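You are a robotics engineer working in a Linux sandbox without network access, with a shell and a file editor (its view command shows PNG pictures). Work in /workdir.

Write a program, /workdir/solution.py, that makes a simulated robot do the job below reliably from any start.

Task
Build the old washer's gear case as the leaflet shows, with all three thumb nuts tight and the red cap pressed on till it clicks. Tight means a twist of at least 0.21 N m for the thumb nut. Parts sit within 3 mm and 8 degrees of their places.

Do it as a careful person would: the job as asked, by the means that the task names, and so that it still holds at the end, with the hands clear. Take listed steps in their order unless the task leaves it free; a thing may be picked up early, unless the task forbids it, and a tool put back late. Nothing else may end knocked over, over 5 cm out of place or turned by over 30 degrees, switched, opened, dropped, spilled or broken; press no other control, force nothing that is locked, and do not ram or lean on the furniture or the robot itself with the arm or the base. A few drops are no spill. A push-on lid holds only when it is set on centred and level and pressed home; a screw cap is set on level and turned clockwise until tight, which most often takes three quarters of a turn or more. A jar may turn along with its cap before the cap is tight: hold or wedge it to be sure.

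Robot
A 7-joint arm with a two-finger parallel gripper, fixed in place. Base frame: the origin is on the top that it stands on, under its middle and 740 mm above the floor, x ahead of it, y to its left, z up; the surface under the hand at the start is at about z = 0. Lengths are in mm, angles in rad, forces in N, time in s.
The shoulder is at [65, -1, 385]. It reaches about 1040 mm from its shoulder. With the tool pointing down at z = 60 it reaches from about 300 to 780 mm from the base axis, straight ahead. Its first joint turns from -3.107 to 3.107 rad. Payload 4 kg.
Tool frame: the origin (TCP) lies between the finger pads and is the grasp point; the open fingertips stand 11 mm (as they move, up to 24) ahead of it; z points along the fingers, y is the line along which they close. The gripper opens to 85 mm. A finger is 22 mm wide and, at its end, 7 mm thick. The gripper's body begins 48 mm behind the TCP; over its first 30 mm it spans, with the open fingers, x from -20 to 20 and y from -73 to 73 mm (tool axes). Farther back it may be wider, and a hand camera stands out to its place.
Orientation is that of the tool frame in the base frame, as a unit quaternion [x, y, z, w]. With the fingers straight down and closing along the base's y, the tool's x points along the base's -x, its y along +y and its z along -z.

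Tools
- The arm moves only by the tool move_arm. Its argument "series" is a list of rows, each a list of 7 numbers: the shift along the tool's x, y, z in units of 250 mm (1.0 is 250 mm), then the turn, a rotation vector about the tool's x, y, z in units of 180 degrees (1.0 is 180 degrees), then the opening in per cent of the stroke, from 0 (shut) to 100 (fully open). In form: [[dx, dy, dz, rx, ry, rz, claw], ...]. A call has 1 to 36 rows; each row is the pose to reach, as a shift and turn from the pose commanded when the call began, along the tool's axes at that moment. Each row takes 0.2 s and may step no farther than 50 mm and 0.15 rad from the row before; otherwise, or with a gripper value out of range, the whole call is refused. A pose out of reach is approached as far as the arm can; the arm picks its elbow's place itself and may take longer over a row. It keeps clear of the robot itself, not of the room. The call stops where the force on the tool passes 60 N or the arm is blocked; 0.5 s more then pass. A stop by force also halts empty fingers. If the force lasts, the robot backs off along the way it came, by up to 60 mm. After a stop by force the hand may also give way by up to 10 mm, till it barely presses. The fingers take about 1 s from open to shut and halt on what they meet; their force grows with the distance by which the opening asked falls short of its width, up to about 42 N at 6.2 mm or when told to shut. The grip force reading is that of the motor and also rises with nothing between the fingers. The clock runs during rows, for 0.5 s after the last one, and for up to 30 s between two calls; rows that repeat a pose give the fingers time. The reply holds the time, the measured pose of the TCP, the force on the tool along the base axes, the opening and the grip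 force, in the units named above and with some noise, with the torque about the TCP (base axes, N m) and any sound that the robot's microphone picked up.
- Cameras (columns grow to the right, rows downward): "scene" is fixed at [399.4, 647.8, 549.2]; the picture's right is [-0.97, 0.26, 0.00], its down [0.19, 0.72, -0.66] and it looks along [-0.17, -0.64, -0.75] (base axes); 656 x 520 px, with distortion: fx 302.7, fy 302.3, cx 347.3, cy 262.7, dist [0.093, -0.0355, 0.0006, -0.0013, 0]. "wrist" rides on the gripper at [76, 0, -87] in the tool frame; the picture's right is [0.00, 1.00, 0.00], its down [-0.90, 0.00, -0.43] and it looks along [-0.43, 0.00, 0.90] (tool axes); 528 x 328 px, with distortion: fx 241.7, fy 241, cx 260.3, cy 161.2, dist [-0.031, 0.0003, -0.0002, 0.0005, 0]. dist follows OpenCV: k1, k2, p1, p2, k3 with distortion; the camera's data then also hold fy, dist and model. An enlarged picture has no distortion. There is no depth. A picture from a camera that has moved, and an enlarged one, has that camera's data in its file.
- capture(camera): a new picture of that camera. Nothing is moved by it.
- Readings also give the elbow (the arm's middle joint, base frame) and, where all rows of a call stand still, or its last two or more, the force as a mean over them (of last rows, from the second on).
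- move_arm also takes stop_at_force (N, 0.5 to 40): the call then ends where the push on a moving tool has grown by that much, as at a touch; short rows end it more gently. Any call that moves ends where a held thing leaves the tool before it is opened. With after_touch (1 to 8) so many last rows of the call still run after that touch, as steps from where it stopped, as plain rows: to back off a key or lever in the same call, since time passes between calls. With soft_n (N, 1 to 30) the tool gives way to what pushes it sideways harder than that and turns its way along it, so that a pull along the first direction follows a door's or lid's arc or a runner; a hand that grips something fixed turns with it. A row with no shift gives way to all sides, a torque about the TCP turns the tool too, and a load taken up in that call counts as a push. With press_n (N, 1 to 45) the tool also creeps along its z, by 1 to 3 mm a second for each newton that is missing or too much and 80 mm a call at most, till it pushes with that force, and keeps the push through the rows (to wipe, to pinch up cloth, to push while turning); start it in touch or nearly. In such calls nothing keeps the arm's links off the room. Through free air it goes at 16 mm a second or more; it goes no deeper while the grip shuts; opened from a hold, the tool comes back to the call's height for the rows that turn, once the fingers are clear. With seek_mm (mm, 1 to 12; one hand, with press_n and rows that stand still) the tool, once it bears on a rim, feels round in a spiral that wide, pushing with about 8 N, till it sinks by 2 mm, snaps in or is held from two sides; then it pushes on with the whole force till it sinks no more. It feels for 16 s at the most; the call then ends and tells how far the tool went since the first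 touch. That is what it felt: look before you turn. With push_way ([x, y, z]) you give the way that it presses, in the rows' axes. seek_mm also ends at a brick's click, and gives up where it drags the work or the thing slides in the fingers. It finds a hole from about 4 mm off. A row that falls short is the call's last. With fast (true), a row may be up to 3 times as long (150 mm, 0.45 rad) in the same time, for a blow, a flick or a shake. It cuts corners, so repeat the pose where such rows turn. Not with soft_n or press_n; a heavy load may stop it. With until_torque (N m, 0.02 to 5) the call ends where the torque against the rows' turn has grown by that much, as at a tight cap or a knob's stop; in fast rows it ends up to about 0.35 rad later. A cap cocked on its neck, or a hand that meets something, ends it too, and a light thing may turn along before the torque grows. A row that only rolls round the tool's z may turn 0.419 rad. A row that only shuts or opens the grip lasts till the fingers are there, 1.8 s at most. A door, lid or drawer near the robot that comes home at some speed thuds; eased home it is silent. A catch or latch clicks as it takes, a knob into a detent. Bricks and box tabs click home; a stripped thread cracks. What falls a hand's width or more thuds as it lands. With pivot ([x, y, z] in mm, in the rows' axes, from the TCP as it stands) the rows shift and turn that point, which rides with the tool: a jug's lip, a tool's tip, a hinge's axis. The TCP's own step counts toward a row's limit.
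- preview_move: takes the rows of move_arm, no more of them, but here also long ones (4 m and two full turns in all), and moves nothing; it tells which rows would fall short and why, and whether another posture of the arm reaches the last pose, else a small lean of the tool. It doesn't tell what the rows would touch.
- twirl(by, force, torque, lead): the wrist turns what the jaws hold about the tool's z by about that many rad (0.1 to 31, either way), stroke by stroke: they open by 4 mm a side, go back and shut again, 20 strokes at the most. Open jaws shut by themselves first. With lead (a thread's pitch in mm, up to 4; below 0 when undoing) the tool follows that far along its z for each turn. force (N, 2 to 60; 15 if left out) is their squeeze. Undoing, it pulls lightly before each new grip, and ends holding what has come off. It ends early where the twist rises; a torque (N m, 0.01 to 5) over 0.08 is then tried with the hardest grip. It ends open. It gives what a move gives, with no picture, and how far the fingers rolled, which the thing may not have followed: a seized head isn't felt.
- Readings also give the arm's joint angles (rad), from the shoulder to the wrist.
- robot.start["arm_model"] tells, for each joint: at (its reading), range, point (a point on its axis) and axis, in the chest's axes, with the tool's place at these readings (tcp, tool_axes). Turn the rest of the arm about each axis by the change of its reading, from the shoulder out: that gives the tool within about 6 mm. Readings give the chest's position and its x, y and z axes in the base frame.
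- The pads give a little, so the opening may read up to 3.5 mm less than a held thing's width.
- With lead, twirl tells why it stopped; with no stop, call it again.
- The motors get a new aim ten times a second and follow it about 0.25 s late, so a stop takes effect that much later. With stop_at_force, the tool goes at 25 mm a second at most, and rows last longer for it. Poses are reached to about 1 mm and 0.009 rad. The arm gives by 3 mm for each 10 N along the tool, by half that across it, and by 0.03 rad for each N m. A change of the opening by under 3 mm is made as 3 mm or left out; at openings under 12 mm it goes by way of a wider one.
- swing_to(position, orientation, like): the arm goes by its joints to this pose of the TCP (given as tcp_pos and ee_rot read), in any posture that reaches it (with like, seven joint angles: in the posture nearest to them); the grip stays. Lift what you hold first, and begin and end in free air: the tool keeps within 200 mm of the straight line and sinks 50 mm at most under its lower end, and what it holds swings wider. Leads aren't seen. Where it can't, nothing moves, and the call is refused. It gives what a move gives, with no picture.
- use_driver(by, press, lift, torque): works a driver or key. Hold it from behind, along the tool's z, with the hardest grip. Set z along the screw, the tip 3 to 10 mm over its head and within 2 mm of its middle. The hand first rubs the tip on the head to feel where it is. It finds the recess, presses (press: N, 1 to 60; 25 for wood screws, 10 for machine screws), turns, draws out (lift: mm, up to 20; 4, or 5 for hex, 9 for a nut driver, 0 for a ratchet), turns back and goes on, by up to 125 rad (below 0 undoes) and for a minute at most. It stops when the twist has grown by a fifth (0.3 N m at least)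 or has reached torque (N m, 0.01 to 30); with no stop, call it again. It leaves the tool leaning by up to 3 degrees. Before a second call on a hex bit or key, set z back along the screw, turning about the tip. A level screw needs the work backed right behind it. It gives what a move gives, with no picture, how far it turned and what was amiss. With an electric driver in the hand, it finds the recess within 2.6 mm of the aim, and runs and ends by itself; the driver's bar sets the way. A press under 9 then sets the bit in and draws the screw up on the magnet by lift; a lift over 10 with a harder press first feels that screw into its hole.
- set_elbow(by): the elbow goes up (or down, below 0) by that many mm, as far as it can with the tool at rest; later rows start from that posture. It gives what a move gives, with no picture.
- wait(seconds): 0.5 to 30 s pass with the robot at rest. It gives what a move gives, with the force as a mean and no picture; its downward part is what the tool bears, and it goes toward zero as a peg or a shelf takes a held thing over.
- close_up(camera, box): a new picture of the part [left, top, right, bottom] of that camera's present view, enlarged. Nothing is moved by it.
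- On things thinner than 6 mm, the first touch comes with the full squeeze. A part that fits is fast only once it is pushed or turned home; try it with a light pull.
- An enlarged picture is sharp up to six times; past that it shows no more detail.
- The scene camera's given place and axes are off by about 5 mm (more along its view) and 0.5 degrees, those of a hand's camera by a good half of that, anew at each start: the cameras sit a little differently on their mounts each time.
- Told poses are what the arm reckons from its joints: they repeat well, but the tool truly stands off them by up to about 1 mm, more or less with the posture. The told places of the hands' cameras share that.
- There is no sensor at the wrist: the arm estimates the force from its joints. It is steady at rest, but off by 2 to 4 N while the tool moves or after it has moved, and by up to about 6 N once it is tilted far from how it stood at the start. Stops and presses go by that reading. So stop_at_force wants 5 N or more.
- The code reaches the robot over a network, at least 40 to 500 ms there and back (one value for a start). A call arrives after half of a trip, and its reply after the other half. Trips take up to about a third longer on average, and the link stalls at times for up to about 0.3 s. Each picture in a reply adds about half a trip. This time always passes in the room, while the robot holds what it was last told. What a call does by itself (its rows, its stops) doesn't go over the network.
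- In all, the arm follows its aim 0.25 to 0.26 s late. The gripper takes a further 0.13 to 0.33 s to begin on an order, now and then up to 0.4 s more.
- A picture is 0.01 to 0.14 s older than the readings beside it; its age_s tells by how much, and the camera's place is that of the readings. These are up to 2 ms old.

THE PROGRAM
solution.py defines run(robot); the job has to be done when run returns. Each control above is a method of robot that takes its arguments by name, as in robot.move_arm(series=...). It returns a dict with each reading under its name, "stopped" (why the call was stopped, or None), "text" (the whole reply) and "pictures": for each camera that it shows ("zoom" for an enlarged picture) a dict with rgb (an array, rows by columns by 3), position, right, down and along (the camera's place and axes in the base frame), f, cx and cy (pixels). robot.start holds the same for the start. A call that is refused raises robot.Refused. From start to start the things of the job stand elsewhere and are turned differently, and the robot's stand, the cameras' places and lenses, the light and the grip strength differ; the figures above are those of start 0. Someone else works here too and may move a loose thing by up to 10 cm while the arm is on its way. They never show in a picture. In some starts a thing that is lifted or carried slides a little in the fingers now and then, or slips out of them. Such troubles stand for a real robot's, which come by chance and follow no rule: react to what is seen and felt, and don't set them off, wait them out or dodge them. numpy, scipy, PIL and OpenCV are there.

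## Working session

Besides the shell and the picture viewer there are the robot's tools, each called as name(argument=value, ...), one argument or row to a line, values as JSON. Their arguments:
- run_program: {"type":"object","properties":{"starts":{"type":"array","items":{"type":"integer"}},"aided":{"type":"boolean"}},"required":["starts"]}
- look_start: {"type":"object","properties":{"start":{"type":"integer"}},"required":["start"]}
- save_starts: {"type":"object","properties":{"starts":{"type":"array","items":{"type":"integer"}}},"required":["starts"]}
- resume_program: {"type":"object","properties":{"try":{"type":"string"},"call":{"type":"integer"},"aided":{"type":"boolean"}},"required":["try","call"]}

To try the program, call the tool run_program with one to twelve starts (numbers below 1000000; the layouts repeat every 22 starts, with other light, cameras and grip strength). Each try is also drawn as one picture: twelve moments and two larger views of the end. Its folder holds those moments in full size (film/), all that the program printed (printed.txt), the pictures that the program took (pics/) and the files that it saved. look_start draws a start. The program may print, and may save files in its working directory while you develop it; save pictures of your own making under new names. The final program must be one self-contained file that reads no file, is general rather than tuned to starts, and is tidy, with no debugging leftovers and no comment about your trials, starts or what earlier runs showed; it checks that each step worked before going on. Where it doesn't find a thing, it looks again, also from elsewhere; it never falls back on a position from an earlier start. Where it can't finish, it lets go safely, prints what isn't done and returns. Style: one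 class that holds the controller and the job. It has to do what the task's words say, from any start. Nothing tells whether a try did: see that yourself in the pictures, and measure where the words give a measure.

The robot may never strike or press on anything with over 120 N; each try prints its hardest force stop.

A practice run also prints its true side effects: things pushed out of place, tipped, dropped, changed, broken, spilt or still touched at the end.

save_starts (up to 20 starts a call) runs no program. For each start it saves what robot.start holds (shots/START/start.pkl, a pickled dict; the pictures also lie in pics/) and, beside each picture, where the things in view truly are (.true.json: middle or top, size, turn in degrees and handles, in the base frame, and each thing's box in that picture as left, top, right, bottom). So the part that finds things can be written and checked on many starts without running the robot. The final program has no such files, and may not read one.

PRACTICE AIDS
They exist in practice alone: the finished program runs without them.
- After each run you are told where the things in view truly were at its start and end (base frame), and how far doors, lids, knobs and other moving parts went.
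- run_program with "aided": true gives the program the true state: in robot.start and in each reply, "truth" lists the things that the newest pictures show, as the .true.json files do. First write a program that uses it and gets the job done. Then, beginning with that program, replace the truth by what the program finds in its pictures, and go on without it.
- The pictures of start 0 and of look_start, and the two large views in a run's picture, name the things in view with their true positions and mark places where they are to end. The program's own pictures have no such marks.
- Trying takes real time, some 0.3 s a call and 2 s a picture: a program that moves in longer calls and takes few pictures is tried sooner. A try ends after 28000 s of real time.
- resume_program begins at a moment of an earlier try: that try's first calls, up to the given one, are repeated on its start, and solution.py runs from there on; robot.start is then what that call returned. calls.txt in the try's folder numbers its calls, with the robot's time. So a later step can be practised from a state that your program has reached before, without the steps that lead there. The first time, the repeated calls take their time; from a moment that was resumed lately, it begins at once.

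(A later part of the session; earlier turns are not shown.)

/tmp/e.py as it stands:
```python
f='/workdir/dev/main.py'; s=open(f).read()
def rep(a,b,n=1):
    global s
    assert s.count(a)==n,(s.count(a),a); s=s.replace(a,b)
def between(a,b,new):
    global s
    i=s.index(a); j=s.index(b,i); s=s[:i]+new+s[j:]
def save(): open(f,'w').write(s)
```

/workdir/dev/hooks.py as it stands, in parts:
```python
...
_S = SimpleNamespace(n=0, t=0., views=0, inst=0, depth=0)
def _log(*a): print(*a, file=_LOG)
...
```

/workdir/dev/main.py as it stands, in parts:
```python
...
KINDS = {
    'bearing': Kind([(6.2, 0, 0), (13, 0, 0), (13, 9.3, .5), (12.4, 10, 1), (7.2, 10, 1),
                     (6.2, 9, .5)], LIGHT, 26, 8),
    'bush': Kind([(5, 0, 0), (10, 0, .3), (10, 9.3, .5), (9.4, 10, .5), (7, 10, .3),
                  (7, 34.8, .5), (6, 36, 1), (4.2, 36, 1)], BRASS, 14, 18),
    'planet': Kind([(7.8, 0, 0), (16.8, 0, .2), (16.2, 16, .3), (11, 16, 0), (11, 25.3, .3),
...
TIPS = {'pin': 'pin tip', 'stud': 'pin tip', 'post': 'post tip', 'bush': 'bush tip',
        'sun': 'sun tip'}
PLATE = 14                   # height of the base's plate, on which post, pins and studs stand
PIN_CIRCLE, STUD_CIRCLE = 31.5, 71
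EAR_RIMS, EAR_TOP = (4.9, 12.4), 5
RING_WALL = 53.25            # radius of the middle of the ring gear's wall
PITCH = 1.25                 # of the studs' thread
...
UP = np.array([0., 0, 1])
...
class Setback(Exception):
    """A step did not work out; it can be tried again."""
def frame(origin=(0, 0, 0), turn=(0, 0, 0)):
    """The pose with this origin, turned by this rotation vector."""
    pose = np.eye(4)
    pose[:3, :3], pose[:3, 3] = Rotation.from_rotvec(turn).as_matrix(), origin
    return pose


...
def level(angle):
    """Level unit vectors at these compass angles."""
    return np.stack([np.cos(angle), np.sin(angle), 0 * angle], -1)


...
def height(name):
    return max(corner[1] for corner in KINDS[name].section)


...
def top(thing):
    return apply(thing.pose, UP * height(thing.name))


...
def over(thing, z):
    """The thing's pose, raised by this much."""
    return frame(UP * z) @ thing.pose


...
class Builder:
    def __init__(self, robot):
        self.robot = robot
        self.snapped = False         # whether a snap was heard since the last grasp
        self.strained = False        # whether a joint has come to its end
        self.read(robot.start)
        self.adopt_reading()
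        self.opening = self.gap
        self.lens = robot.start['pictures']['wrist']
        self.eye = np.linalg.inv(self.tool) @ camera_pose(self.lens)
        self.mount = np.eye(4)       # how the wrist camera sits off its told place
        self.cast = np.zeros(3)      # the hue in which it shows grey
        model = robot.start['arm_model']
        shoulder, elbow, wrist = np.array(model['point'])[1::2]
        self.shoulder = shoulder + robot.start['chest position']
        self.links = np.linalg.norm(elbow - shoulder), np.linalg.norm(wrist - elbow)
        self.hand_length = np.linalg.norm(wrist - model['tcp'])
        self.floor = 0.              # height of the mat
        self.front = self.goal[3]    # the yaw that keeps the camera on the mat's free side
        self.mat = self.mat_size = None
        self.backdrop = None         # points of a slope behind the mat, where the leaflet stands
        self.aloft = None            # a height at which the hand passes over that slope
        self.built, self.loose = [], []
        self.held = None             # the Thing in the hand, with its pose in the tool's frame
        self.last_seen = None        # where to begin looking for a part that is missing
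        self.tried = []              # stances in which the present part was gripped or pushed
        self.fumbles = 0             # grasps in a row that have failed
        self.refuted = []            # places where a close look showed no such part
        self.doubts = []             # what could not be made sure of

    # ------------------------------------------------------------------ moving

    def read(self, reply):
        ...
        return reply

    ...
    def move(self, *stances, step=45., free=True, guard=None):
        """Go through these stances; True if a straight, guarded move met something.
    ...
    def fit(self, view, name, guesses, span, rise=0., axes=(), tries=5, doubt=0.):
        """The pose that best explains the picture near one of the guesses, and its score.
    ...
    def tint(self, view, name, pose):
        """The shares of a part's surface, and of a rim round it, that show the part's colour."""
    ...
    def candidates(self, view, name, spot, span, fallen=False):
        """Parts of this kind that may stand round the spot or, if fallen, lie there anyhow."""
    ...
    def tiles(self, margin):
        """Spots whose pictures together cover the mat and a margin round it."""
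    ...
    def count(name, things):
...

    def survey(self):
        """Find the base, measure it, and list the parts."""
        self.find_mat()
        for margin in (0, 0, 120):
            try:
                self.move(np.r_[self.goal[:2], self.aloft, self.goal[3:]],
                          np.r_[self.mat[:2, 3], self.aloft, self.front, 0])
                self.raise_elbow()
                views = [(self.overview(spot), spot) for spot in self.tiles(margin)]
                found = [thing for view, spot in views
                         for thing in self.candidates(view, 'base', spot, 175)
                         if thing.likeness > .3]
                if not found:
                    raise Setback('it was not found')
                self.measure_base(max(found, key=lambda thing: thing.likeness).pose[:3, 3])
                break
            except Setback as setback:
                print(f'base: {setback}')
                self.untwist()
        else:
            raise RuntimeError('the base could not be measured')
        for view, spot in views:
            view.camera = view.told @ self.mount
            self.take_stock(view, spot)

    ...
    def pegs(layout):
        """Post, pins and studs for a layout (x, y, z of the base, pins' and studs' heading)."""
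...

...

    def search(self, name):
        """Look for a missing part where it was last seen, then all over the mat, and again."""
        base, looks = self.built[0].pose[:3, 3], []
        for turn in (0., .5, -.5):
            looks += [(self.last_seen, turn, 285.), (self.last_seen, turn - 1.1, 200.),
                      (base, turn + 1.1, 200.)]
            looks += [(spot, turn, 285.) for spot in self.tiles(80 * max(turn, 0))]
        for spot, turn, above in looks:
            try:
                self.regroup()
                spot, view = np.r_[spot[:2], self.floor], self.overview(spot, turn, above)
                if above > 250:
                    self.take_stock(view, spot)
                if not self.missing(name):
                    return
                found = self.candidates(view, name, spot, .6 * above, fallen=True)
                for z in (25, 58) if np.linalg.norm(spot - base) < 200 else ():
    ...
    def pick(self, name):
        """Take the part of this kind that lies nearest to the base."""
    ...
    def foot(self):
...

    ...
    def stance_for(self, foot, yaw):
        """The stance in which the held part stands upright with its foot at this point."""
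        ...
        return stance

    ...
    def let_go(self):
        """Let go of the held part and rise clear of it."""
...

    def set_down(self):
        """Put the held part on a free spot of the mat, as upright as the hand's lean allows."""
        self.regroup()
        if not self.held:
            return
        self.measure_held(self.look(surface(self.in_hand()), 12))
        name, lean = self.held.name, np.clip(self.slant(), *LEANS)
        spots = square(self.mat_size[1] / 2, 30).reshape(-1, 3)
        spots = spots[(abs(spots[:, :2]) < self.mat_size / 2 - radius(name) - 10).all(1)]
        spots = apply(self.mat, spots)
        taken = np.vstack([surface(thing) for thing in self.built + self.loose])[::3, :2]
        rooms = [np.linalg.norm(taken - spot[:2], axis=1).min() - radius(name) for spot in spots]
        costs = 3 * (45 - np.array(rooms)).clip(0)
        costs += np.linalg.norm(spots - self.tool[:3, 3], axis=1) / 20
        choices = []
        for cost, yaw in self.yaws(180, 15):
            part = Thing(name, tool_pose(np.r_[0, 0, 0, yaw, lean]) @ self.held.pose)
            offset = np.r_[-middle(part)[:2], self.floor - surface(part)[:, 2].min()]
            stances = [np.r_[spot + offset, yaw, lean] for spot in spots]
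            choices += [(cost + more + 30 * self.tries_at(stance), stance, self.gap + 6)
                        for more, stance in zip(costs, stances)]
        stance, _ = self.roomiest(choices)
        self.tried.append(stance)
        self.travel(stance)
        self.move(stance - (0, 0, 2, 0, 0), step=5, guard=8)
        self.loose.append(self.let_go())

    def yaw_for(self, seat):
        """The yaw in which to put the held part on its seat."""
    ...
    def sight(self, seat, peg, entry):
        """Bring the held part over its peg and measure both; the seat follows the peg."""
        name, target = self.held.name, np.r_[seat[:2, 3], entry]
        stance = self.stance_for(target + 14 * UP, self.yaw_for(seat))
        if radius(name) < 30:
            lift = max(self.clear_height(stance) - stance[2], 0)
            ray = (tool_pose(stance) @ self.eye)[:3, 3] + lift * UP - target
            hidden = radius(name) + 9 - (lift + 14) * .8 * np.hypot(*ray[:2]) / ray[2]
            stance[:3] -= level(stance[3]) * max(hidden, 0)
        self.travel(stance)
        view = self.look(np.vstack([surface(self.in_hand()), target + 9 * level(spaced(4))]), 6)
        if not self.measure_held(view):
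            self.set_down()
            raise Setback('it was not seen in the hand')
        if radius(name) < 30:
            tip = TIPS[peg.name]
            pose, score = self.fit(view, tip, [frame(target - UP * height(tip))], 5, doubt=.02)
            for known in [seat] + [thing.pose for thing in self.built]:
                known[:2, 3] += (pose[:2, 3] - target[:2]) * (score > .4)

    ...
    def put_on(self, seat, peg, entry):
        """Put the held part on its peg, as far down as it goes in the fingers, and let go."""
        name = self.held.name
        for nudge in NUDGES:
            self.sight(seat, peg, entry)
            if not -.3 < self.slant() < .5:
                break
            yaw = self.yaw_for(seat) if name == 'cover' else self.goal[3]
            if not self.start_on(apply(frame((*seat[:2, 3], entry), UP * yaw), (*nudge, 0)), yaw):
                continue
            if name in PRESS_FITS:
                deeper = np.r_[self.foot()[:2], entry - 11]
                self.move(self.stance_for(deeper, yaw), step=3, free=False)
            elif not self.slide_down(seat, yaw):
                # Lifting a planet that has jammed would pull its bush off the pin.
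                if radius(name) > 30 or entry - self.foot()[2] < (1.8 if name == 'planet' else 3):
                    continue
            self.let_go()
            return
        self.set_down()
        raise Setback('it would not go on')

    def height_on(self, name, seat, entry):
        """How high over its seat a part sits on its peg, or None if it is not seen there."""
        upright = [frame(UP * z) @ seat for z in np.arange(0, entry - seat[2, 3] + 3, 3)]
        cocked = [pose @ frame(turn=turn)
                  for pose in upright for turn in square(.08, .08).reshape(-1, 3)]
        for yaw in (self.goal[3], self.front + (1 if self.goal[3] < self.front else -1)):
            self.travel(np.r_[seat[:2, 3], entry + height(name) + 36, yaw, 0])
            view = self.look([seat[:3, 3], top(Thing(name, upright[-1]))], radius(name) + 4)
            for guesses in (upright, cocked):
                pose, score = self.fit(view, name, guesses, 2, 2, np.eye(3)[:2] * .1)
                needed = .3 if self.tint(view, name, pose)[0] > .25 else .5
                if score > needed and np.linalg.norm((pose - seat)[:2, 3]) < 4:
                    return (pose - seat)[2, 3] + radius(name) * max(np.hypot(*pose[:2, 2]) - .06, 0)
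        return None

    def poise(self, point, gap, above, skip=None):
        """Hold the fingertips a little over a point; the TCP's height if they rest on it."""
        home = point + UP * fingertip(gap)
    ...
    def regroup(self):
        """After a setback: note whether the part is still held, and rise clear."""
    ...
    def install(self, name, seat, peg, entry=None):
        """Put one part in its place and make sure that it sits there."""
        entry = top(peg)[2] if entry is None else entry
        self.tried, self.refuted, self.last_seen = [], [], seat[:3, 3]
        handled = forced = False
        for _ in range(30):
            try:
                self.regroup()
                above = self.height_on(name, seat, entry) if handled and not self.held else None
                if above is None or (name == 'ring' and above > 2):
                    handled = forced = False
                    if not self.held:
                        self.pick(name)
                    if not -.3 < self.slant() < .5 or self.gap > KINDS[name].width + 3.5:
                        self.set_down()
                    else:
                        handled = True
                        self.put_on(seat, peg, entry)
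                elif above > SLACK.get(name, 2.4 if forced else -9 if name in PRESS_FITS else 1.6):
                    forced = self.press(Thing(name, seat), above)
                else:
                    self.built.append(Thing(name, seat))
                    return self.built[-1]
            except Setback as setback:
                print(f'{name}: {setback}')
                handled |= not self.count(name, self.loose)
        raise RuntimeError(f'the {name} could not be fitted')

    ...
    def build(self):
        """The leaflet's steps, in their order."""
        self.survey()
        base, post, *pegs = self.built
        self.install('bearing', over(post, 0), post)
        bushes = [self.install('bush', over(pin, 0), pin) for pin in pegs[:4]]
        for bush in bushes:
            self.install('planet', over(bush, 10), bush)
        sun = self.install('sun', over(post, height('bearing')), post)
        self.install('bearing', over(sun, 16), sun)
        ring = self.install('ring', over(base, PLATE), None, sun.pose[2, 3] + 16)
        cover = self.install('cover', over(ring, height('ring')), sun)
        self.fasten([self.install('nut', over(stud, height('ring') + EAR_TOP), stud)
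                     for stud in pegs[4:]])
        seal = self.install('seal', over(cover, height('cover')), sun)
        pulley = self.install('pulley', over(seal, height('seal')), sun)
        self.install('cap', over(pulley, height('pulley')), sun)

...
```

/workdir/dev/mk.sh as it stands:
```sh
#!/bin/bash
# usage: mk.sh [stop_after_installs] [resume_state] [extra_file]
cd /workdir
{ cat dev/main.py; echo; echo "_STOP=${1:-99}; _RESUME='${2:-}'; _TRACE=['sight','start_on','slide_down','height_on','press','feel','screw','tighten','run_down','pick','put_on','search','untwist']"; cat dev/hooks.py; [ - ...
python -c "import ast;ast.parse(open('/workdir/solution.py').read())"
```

View /tmp/a.png

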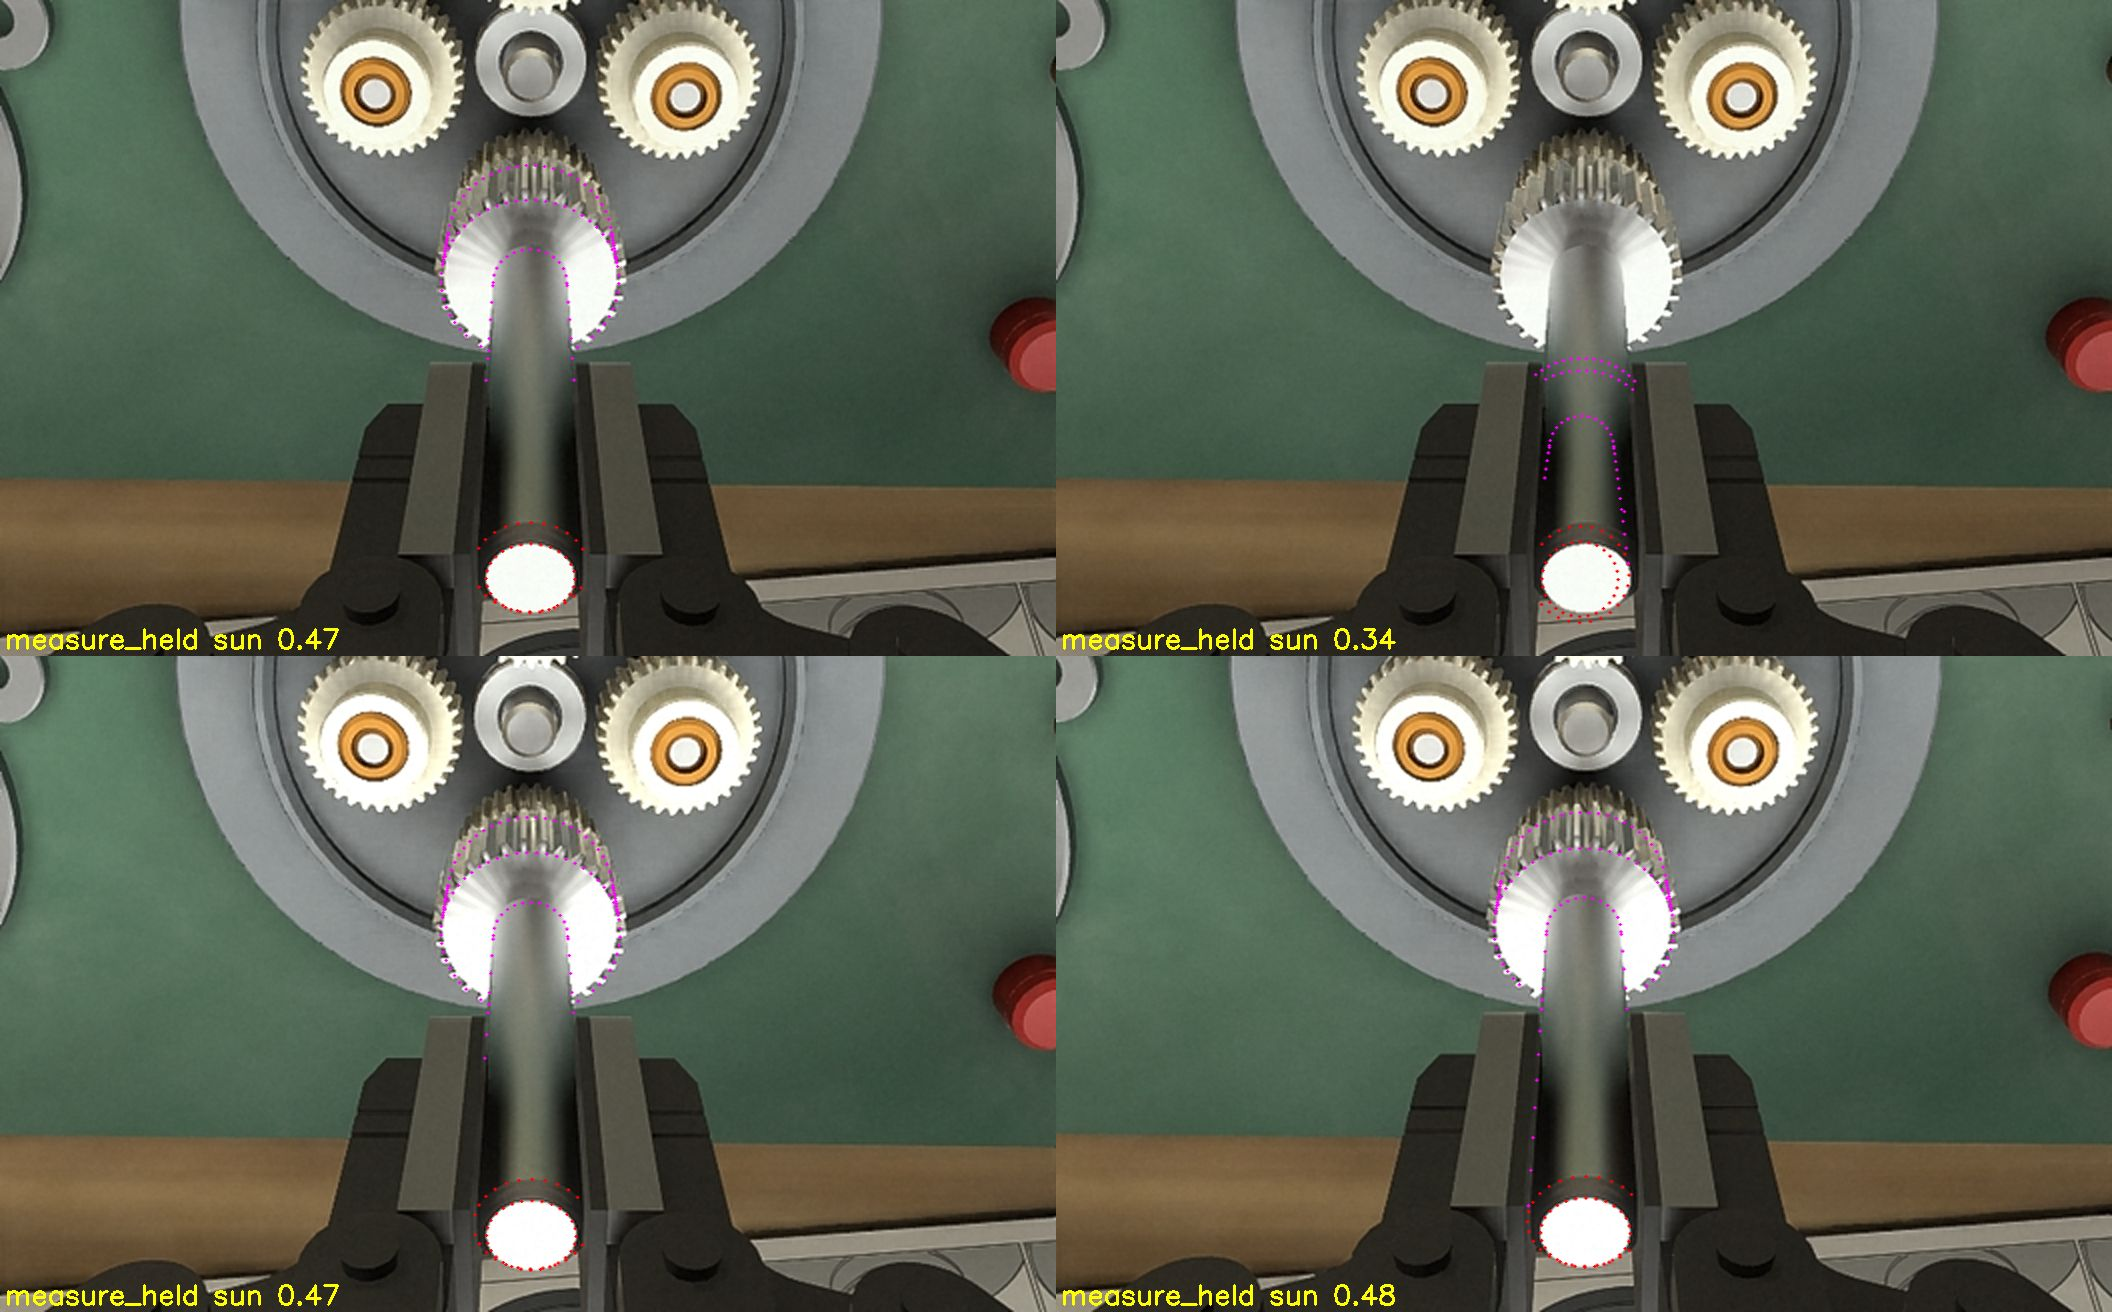

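```bash
cd /workdir; cat > dev/x_sun.py <<'E'

def _probe(self, seat, peg, entry):
    if self.held.name != 'sun': return _put0(self, seat, peg, entry)
    self.sight(seat, peg, entry)
    yaw = self.goal[3]
    def to(x, y, z, turn=0., **k):
        return self.move(self.stance_for(np.r_[seat[:2, 3] + (x, y), z], yaw + turn), **k)
    to(0, 0, self.foot()[2]); to(0, 0, 52, step=5)
    for x, y in [(0, 0), (0, -.7), (0, -1.4), (0, -2.1), (0, .7), (0, 1.4), (0, 2.8), (.7, -.7), (1.4, -.7), (-.7, -.7), (-1.4, -.7), (0, -3.5)]:
        to(x, y, 51); to(x, y, 50.5)
        out = []
        for z in np.arange(48, 37, -1.5):
            to(x, y, z, free=False)
            f = self.foot(); out.append(f'{f[0] - seat[0, 3]:.1f},{f[1] - seat[1, 3]:.1f},{f[2]:.1f}')
            if f[2] > z + 1.6: break
        _log('PROBE', x, y, ' '.join(out)); print('PROBE', x, y, ' '.join(out))
        to(x, y, 51, step=5)
    self.sight(seat, peg, entry)
    raise RuntimeError('dev stop')
_put0 = Builder.put_on
Builder.put_on = _probe
E
dev/mk.sh 10 /workdir/runs/025_start6608/state10.pk dev/x_sun.py; ls runs | tail -3; sed -n '195,198p' runs/025_start6608/calls.txt | cut -c1-150
```

```text
025_start6610
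025_start6612
025_start6614
195 297.6 s move_arm
196 297.8 s close_up
197 300.1 s move_arm
198 300.3 s close_up
```

resume_program(
  try="025_start6608",
  call=195,
)

```text
start 6608: the program ran to its end; ended at 417 s after 124 calls; force stops 0; side effects: none; picture: runs/026_start6608/film.png
truly, at the start (base frame, mm): thrust bearing middle [478.0, 472.0, 20.0], turned -180.0 degrees; thrust bearing middle [528.0, 472.0, 20.0], turned -180.0 degrees; flanged bush middle [485.0, 415.0, 26.0], turned -180.0 degrees; planet gear middle [215.0, 465.0, 21.0], turned -180.0 degrees; flanged bush middle [540.0, 415.0, 26.0], turned -180.0 degrees; planet gear middle [153.0, 465.0, 21.0], turned -180.0 degrees; flanged bush middle [595.0, 415.0, 26.0], turned -180.0 degrees; planet gear middle [91.0, 465.0, 21.0], turned -180.0 degrees; flanged bush middle [650.0, 415.0, 26.0], turned -180.0 degrees; planet gear middle [29.0, 465.0, 21.0], turned -180.0 degrees; sun gear shaft middle [485.0, 340.0, 51.0], turned -180.0 degrees; ring gear middle [615.0, 298.0, 27.0], turned -180.0 degrees; gear case cover middle [160.0, 303.0, 19.0], turned 180.0 degrees; shaft seal middle [25.0, 270.0, 20.0], turned -180.0 degrees; belt pulley middle [28.0, 345.0, 16.0], turned -180.0 degrees; thumb nut middle [585.0, 472.0, 16.0], turned -180.0 degrees
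truly, at the end (base frame, mm): thrust bearing middle [351.0, 346.0, 27.0], turned 179.0 degrees; thrust bearing middle [528.0, 472.0, 20.0], turned -180.0 degrees; flanged bush middle [382.0, 345.0, 40.0], turned 133.0 degrees; planet gear middle [382.0, 346.0, 45.0], turned 179.0 degrees; flanged bush middle [351.0, 377.0, 40.0], turned -179.0 degrees; planet gear middle [351.0, 377.0, 45.0], turned -180.0 degrees; flanged bush middle [319.0, 346.0, 40.0], turned -147.0 degrees; planet gear middle [319.0, 346.0, 45.0], turned 179.0 degrees; flanged bush middle [350.0, 314.0, 40.0], turned -178.0 degrees; planet gear middle [351.0, 313.0, 45.0], turned -178.0 degrees; sun gear shaft middle [447.0, 453.0, 51.0], turned 180.0 degrees; ring gear middle [615.0, 298.0, 27.0], turned -180.0 degrees; gear case cover middle [160.0, 303.0, 19.0], turned -180.0 degrees; shaft seal middle [25.0, 270.0, 20.0], turned -180.0 degrees; belt pulley middle [28.0, 345.0, 16.0], turned -180.0 degrees; thumb nut middle [585.0, 472.0, 16.0], turned -180.0 degrees
PROBE 0 0 -0.2,0.2,47.6 -0.1,0.0,46.2 -0.1,0.3,45.5 -0.0,0.3,45.4
PROBE 0 -0.7 -0.6,-0.5,48.2 -0.7,-0.7,46.5 -0.4,-0.6,45.4 -0.4,-0.4,43.7 -0.2,-0.7,42.2 -0.1,-0.6,40.7 -0.3,-0.8,39.3 -0.3,-0.9,37.7
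PROBE 0 -1.4 0.0,-2.0,48.5 -0.1,-2.4,46.3 0.1,-1.8,45.1 0.2,-2.2,43.3 -0.1,-2.3,42.1 0.0,-2.4,40.3 -0.4,-1.6,39.9 -0.3,-1.7,37.3
PROBE 0 -2.1 0.1,-2.1,48.0 0.1,-2.9,46.5 0.1,-2.6,45.1 0.0,-2.7,43.6 0.2,-2.7,42.1 -0.1,-2.6,40.6 -0.2,-2.0,39.8 -0.3,-2.2,37.6
PROBE 0 0.7 0.4,0.6,47.8 0.3,0.6,46.6 0.4,0.6,46.5 0.5,1.0,46.4
PROBE 0 1.4 -0.0,1.8,48.0 0.0,1.7,46.6 0.1,1.6,46.5 0.1,1.6,46.5
PROBE 0 2.8 0.0,2.5,47.9 -0.2,2.6,46.5 -0.1,2.6,46.5 0.0,2.6,46.4
PROBE 0.7 -0.7 0.5,-0.8,47.7 0.8,-0.9,46.6 0.9,-0.9,45.5 0.7,-0.9,45.4
PROBE 1.4 -0.7 1.1,-0.7,48.0 1.1,-0.8,46.8 1.1,-0.4,45.7 0.8,-0.5,45.6
PROBE -0.7 -0.7 -0.6,-1.1,47.6 -0.7,-1.3,46.3 -0.7,-1.2,44.9 -0.9,-1.5,43.4 -0.6,-1.4,41.8 -0.8,-1.5,40.5 -0.7,-1.6,38.8 -0.7,-1.6,37.1
PROBE -1.4 -0.7 -1.9,-0.7,47.6 -1.8,-0.9,45.9 -1.3,-0.4,45.5 -1.4,-0.5,45.6
PROBE 0 -3.5 0.0,-2.9,48.3 -0.1,-3.0,46.5 0.2,-2.8,45.0 0.1,-2.8,43.6 0.1,-2.9,42.0 0.1,-2.9,40.6 -0.1,-2.4,39.5 -0.2,-2.6,37.9
Not finished: dev stop. Still to be fitted: 1 bearing, 1 sun, 1 ring, 1 cover, 3 nut, 1 seal, 1 pulley, 1 cap.
```

```bash
cd /workdir; python - <<'E'
exec(open('/tmp/e.py').read())
# base: several heights, unreachable tiles
rep("""                found = [thing for view, spot in views
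                         for thing in self.candidates(view, 'base', spot, 175)
                         if thing.likeness > .3]
""","""                found = [thing for (view, spot), z in product(views, (0, 10, 20))
                         for thing in self.candidates(view, 'base', spot + UP * z, 175)
                         if thing.likeness > .3]
""")
rep("for margin in (0, 0, 120):","for margin in (0, 0, 40):")
# search by rounds
between("    def search(self, name):","        for spot, turn, above in looks:",'''    def search(self, name):
        """Look for a missing part where it was last seen, then all over the mat."""
        if self.searches == 3:
            raise RuntimeError(f'a {name} was not found')
        base, turn = self.built[0].pose[:3, 3], (0., .5, -.5)[self.searches]
        looks = [(self.last_seen, turn, 285.), (self.last_seen, turn - 1.1, 200.),
                 (base, turn + 1.1, 200.)]
        looks += [(spot, turn, 285.) for spot in self.tiles(80 * max(turn, 0))]
''')
rep("""                self.refuted = []
        raise RuntimeError(f'a {name} was not found')
""","""                self.refuted = []
        self.searches, self.offered = self.searches + 1, True
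        raise Setback('it was not found')
""")
rep("""        self.fumbles = 0             # grasps in a row that have failed
""","""        self.offered = False         # whether the present part may have got onto its peg
        self.searches = 0            # searches for it that have failed
        self.fumbles = 0             # grasps in a row that have failed
""")
rep("""        handled = forced = False
        for _ in range(30):""","""        self.searches, self.offered, forced = 0, False, False
        for _ in range(30):""")
rep("""                above = self.height_on(name, seat, entry) if handled and not self.held else None
                if above is None or (name == 'ring' and above > 2):
                    handled = forced = False
""","""                let_go = self.offered and not self.held
                above = self.height_on(name, seat, entry) if let_go else None
                if above is None or (name == 'ring' and above > 2):
                    self.offered = forced = False
""")
rep("""                        handled = True
""","")
rep("""                handled |= not self.count(name, self.loose)
""","")
rep("""            yaw = self.yaw_for(seat) if name == 'cover' else self.goal[3]
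""","""            yaw, self.offered = self.yaw_for(seat) if name == 'cover' else self.goal[3], True
""")
rep("""        self.loose.append(self.let_go())
""","""        self.loose.append(self.let_go())
        self.offered = False
""")
# peg tip at its own height
rep("""            pose, score = self.fit(view, tip, [frame(target - UP * height(tip))], 5, doubt=.02)
""","""            expected = frame((*target[:2], top(peg)[2] - height(tip)))
            pose, score = self.fit(view, tip, [expected], 5, doubt=.02)
""")
# the sun's tip tells it from the bare post
rep("""                needed = .3 if self.tint(view, name, pose)[0] > .25 else .5
                if score > needed and np.linalg.norm((pose - seat)[:2, 3]) < 4:
""","""                needed = .3 if self.tint(view, name, pose)[0] > .25 else .5
                if name in TIPS:
                    # The peg under a slim part looks much like its barrel, but not like its tip.
                    tip = pose @ frame(UP * (height(name) - height(TIPS[name])))
                    score = min(score, self.fit(view, TIPS[name], [tip], 1, tries=1)[1])
                if score > needed and np.linalg.norm((pose - seat)[:2, 3]) < 4:
""")
rep("""        sun = self.install('sun', over(post, height('bearing')), post)
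        self.install('bearing', over(sun, 16), sun)
        ring = self.install('ring', over(base, PLATE), None, sun.pose[2, 3] + 16)
""","""        gear_tops = over(post, height('bearing') + GEAR)[2, 3]
        sun = self.install('sun', over(post, height('bearing')), post, gear_tops - 1.5)
        self.install('bearing', over(sun, GEAR), sun)
        ring = self.install('ring', over(base, PLATE), None, gear_tops)
""")
rep("""PIN_CIRCLE, STUD_CIRCLE = 31.5, 71
""","""PIN_CIRCLE, STUD_CIRCLE = 31.5, 71
GEAR = 16                    # height of the teeth of sun and planets
""")
save()
E
cat > dev/x_sun.py <<'E'

_START = int(_os.path.basename(_os.getcwd()).split('start')[-1]) if 'start' in _os.path.basename(_os.getcwd()) else int(_os.getpid())
def _scan(self, seat, peg, entry):
    self.sight(seat, peg, entry)
    yaw = self.goal[3]; fw, sd = level(yaw), level(yaw + np.pi / 2)
    def to(x, y, z, **k):
        return self.move(self.stance_for(np.r_[(seat[:3, 3] + x * fw + y * sd)[:2], z], yaw), **k)
    to(0, 0, self.foot()[2]); to(0, 0, entry + 7, step=5)
    def peck(x, y):
        to(x, y, entry + 5); to(x, y, entry + 4)
        to(x, y, entry - 2.5, free=False, step=3)
        f = self.foot() - np.r_[seat[:2, 3], entry]
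        to(x, y, entry + 6, step=5, free=False)
        return f @ fw, f @ sd, f[2]
    out = [peck(x, 0) for x in (0, -.7, .7, -1.4, 1.4, -2.1, 2.1, -2.8, 2.8)]
    good = [o[0] for o in out if o[2] < -1.7]
    x0 = (max(good) + min(good)) / 2 if good else min(out, key=lambda o: o[2])[0]
    out2 = [peck(x0, y) for y in (-.6, .6, -1.2, 1.2, -1.8, 1.8)]
    _log('SCAN', KINDS['sun'].depth, 'x:', ' '.join(f'{o[0]:.1f}/{o[2]:.1f}' for o in sorted(out)), '| y:', ' '.join(f'{o[1]:.1f}/{o[2]:.1f}' for o in sorted(out2, key=lambda o: o[1])))
    self.sight(seat, peg, entry)
def _build(self):
    self.survey()
    base, post, *pegs = self.built
    self.install('bearing', over(post, 0), post)
    bushes = []
    for pin in pegs[:4]:
        _log('NEG bush', self.height_on('bush', over(pin, 0), top(pin)[2])) if len(bushes) == 1 else None
        bushes.append(self.install('bush', over(pin, 0), pin))
    for bush in bushes:
        self.install('planet', over(bush, 10), bush)
    seat, entry = over(post, 10), over(post, 26)[2, 3] - 1.5
    _log('== install 99 scans at call', _S.n)
    _log('NEG sun', self.height_on('sun', seat, entry))
    for depth in (28, 45):
        KINDS['sun'] = KINDS['sun']._replace(depth=depth)
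        self.tried = []
        for _ in range(3):
            try:
                self.regroup()
                if not self.held: self.pick('sun')
                _scan(self, seat, post, entry); self.set_down(); break
            except Setback as e: print('scan', e)
    self.install('sun', seat, post, entry)
Builder.build = _build
E
dev/mk.sh 99 "" dev/x_sun.py
```

```text
(no output)
```

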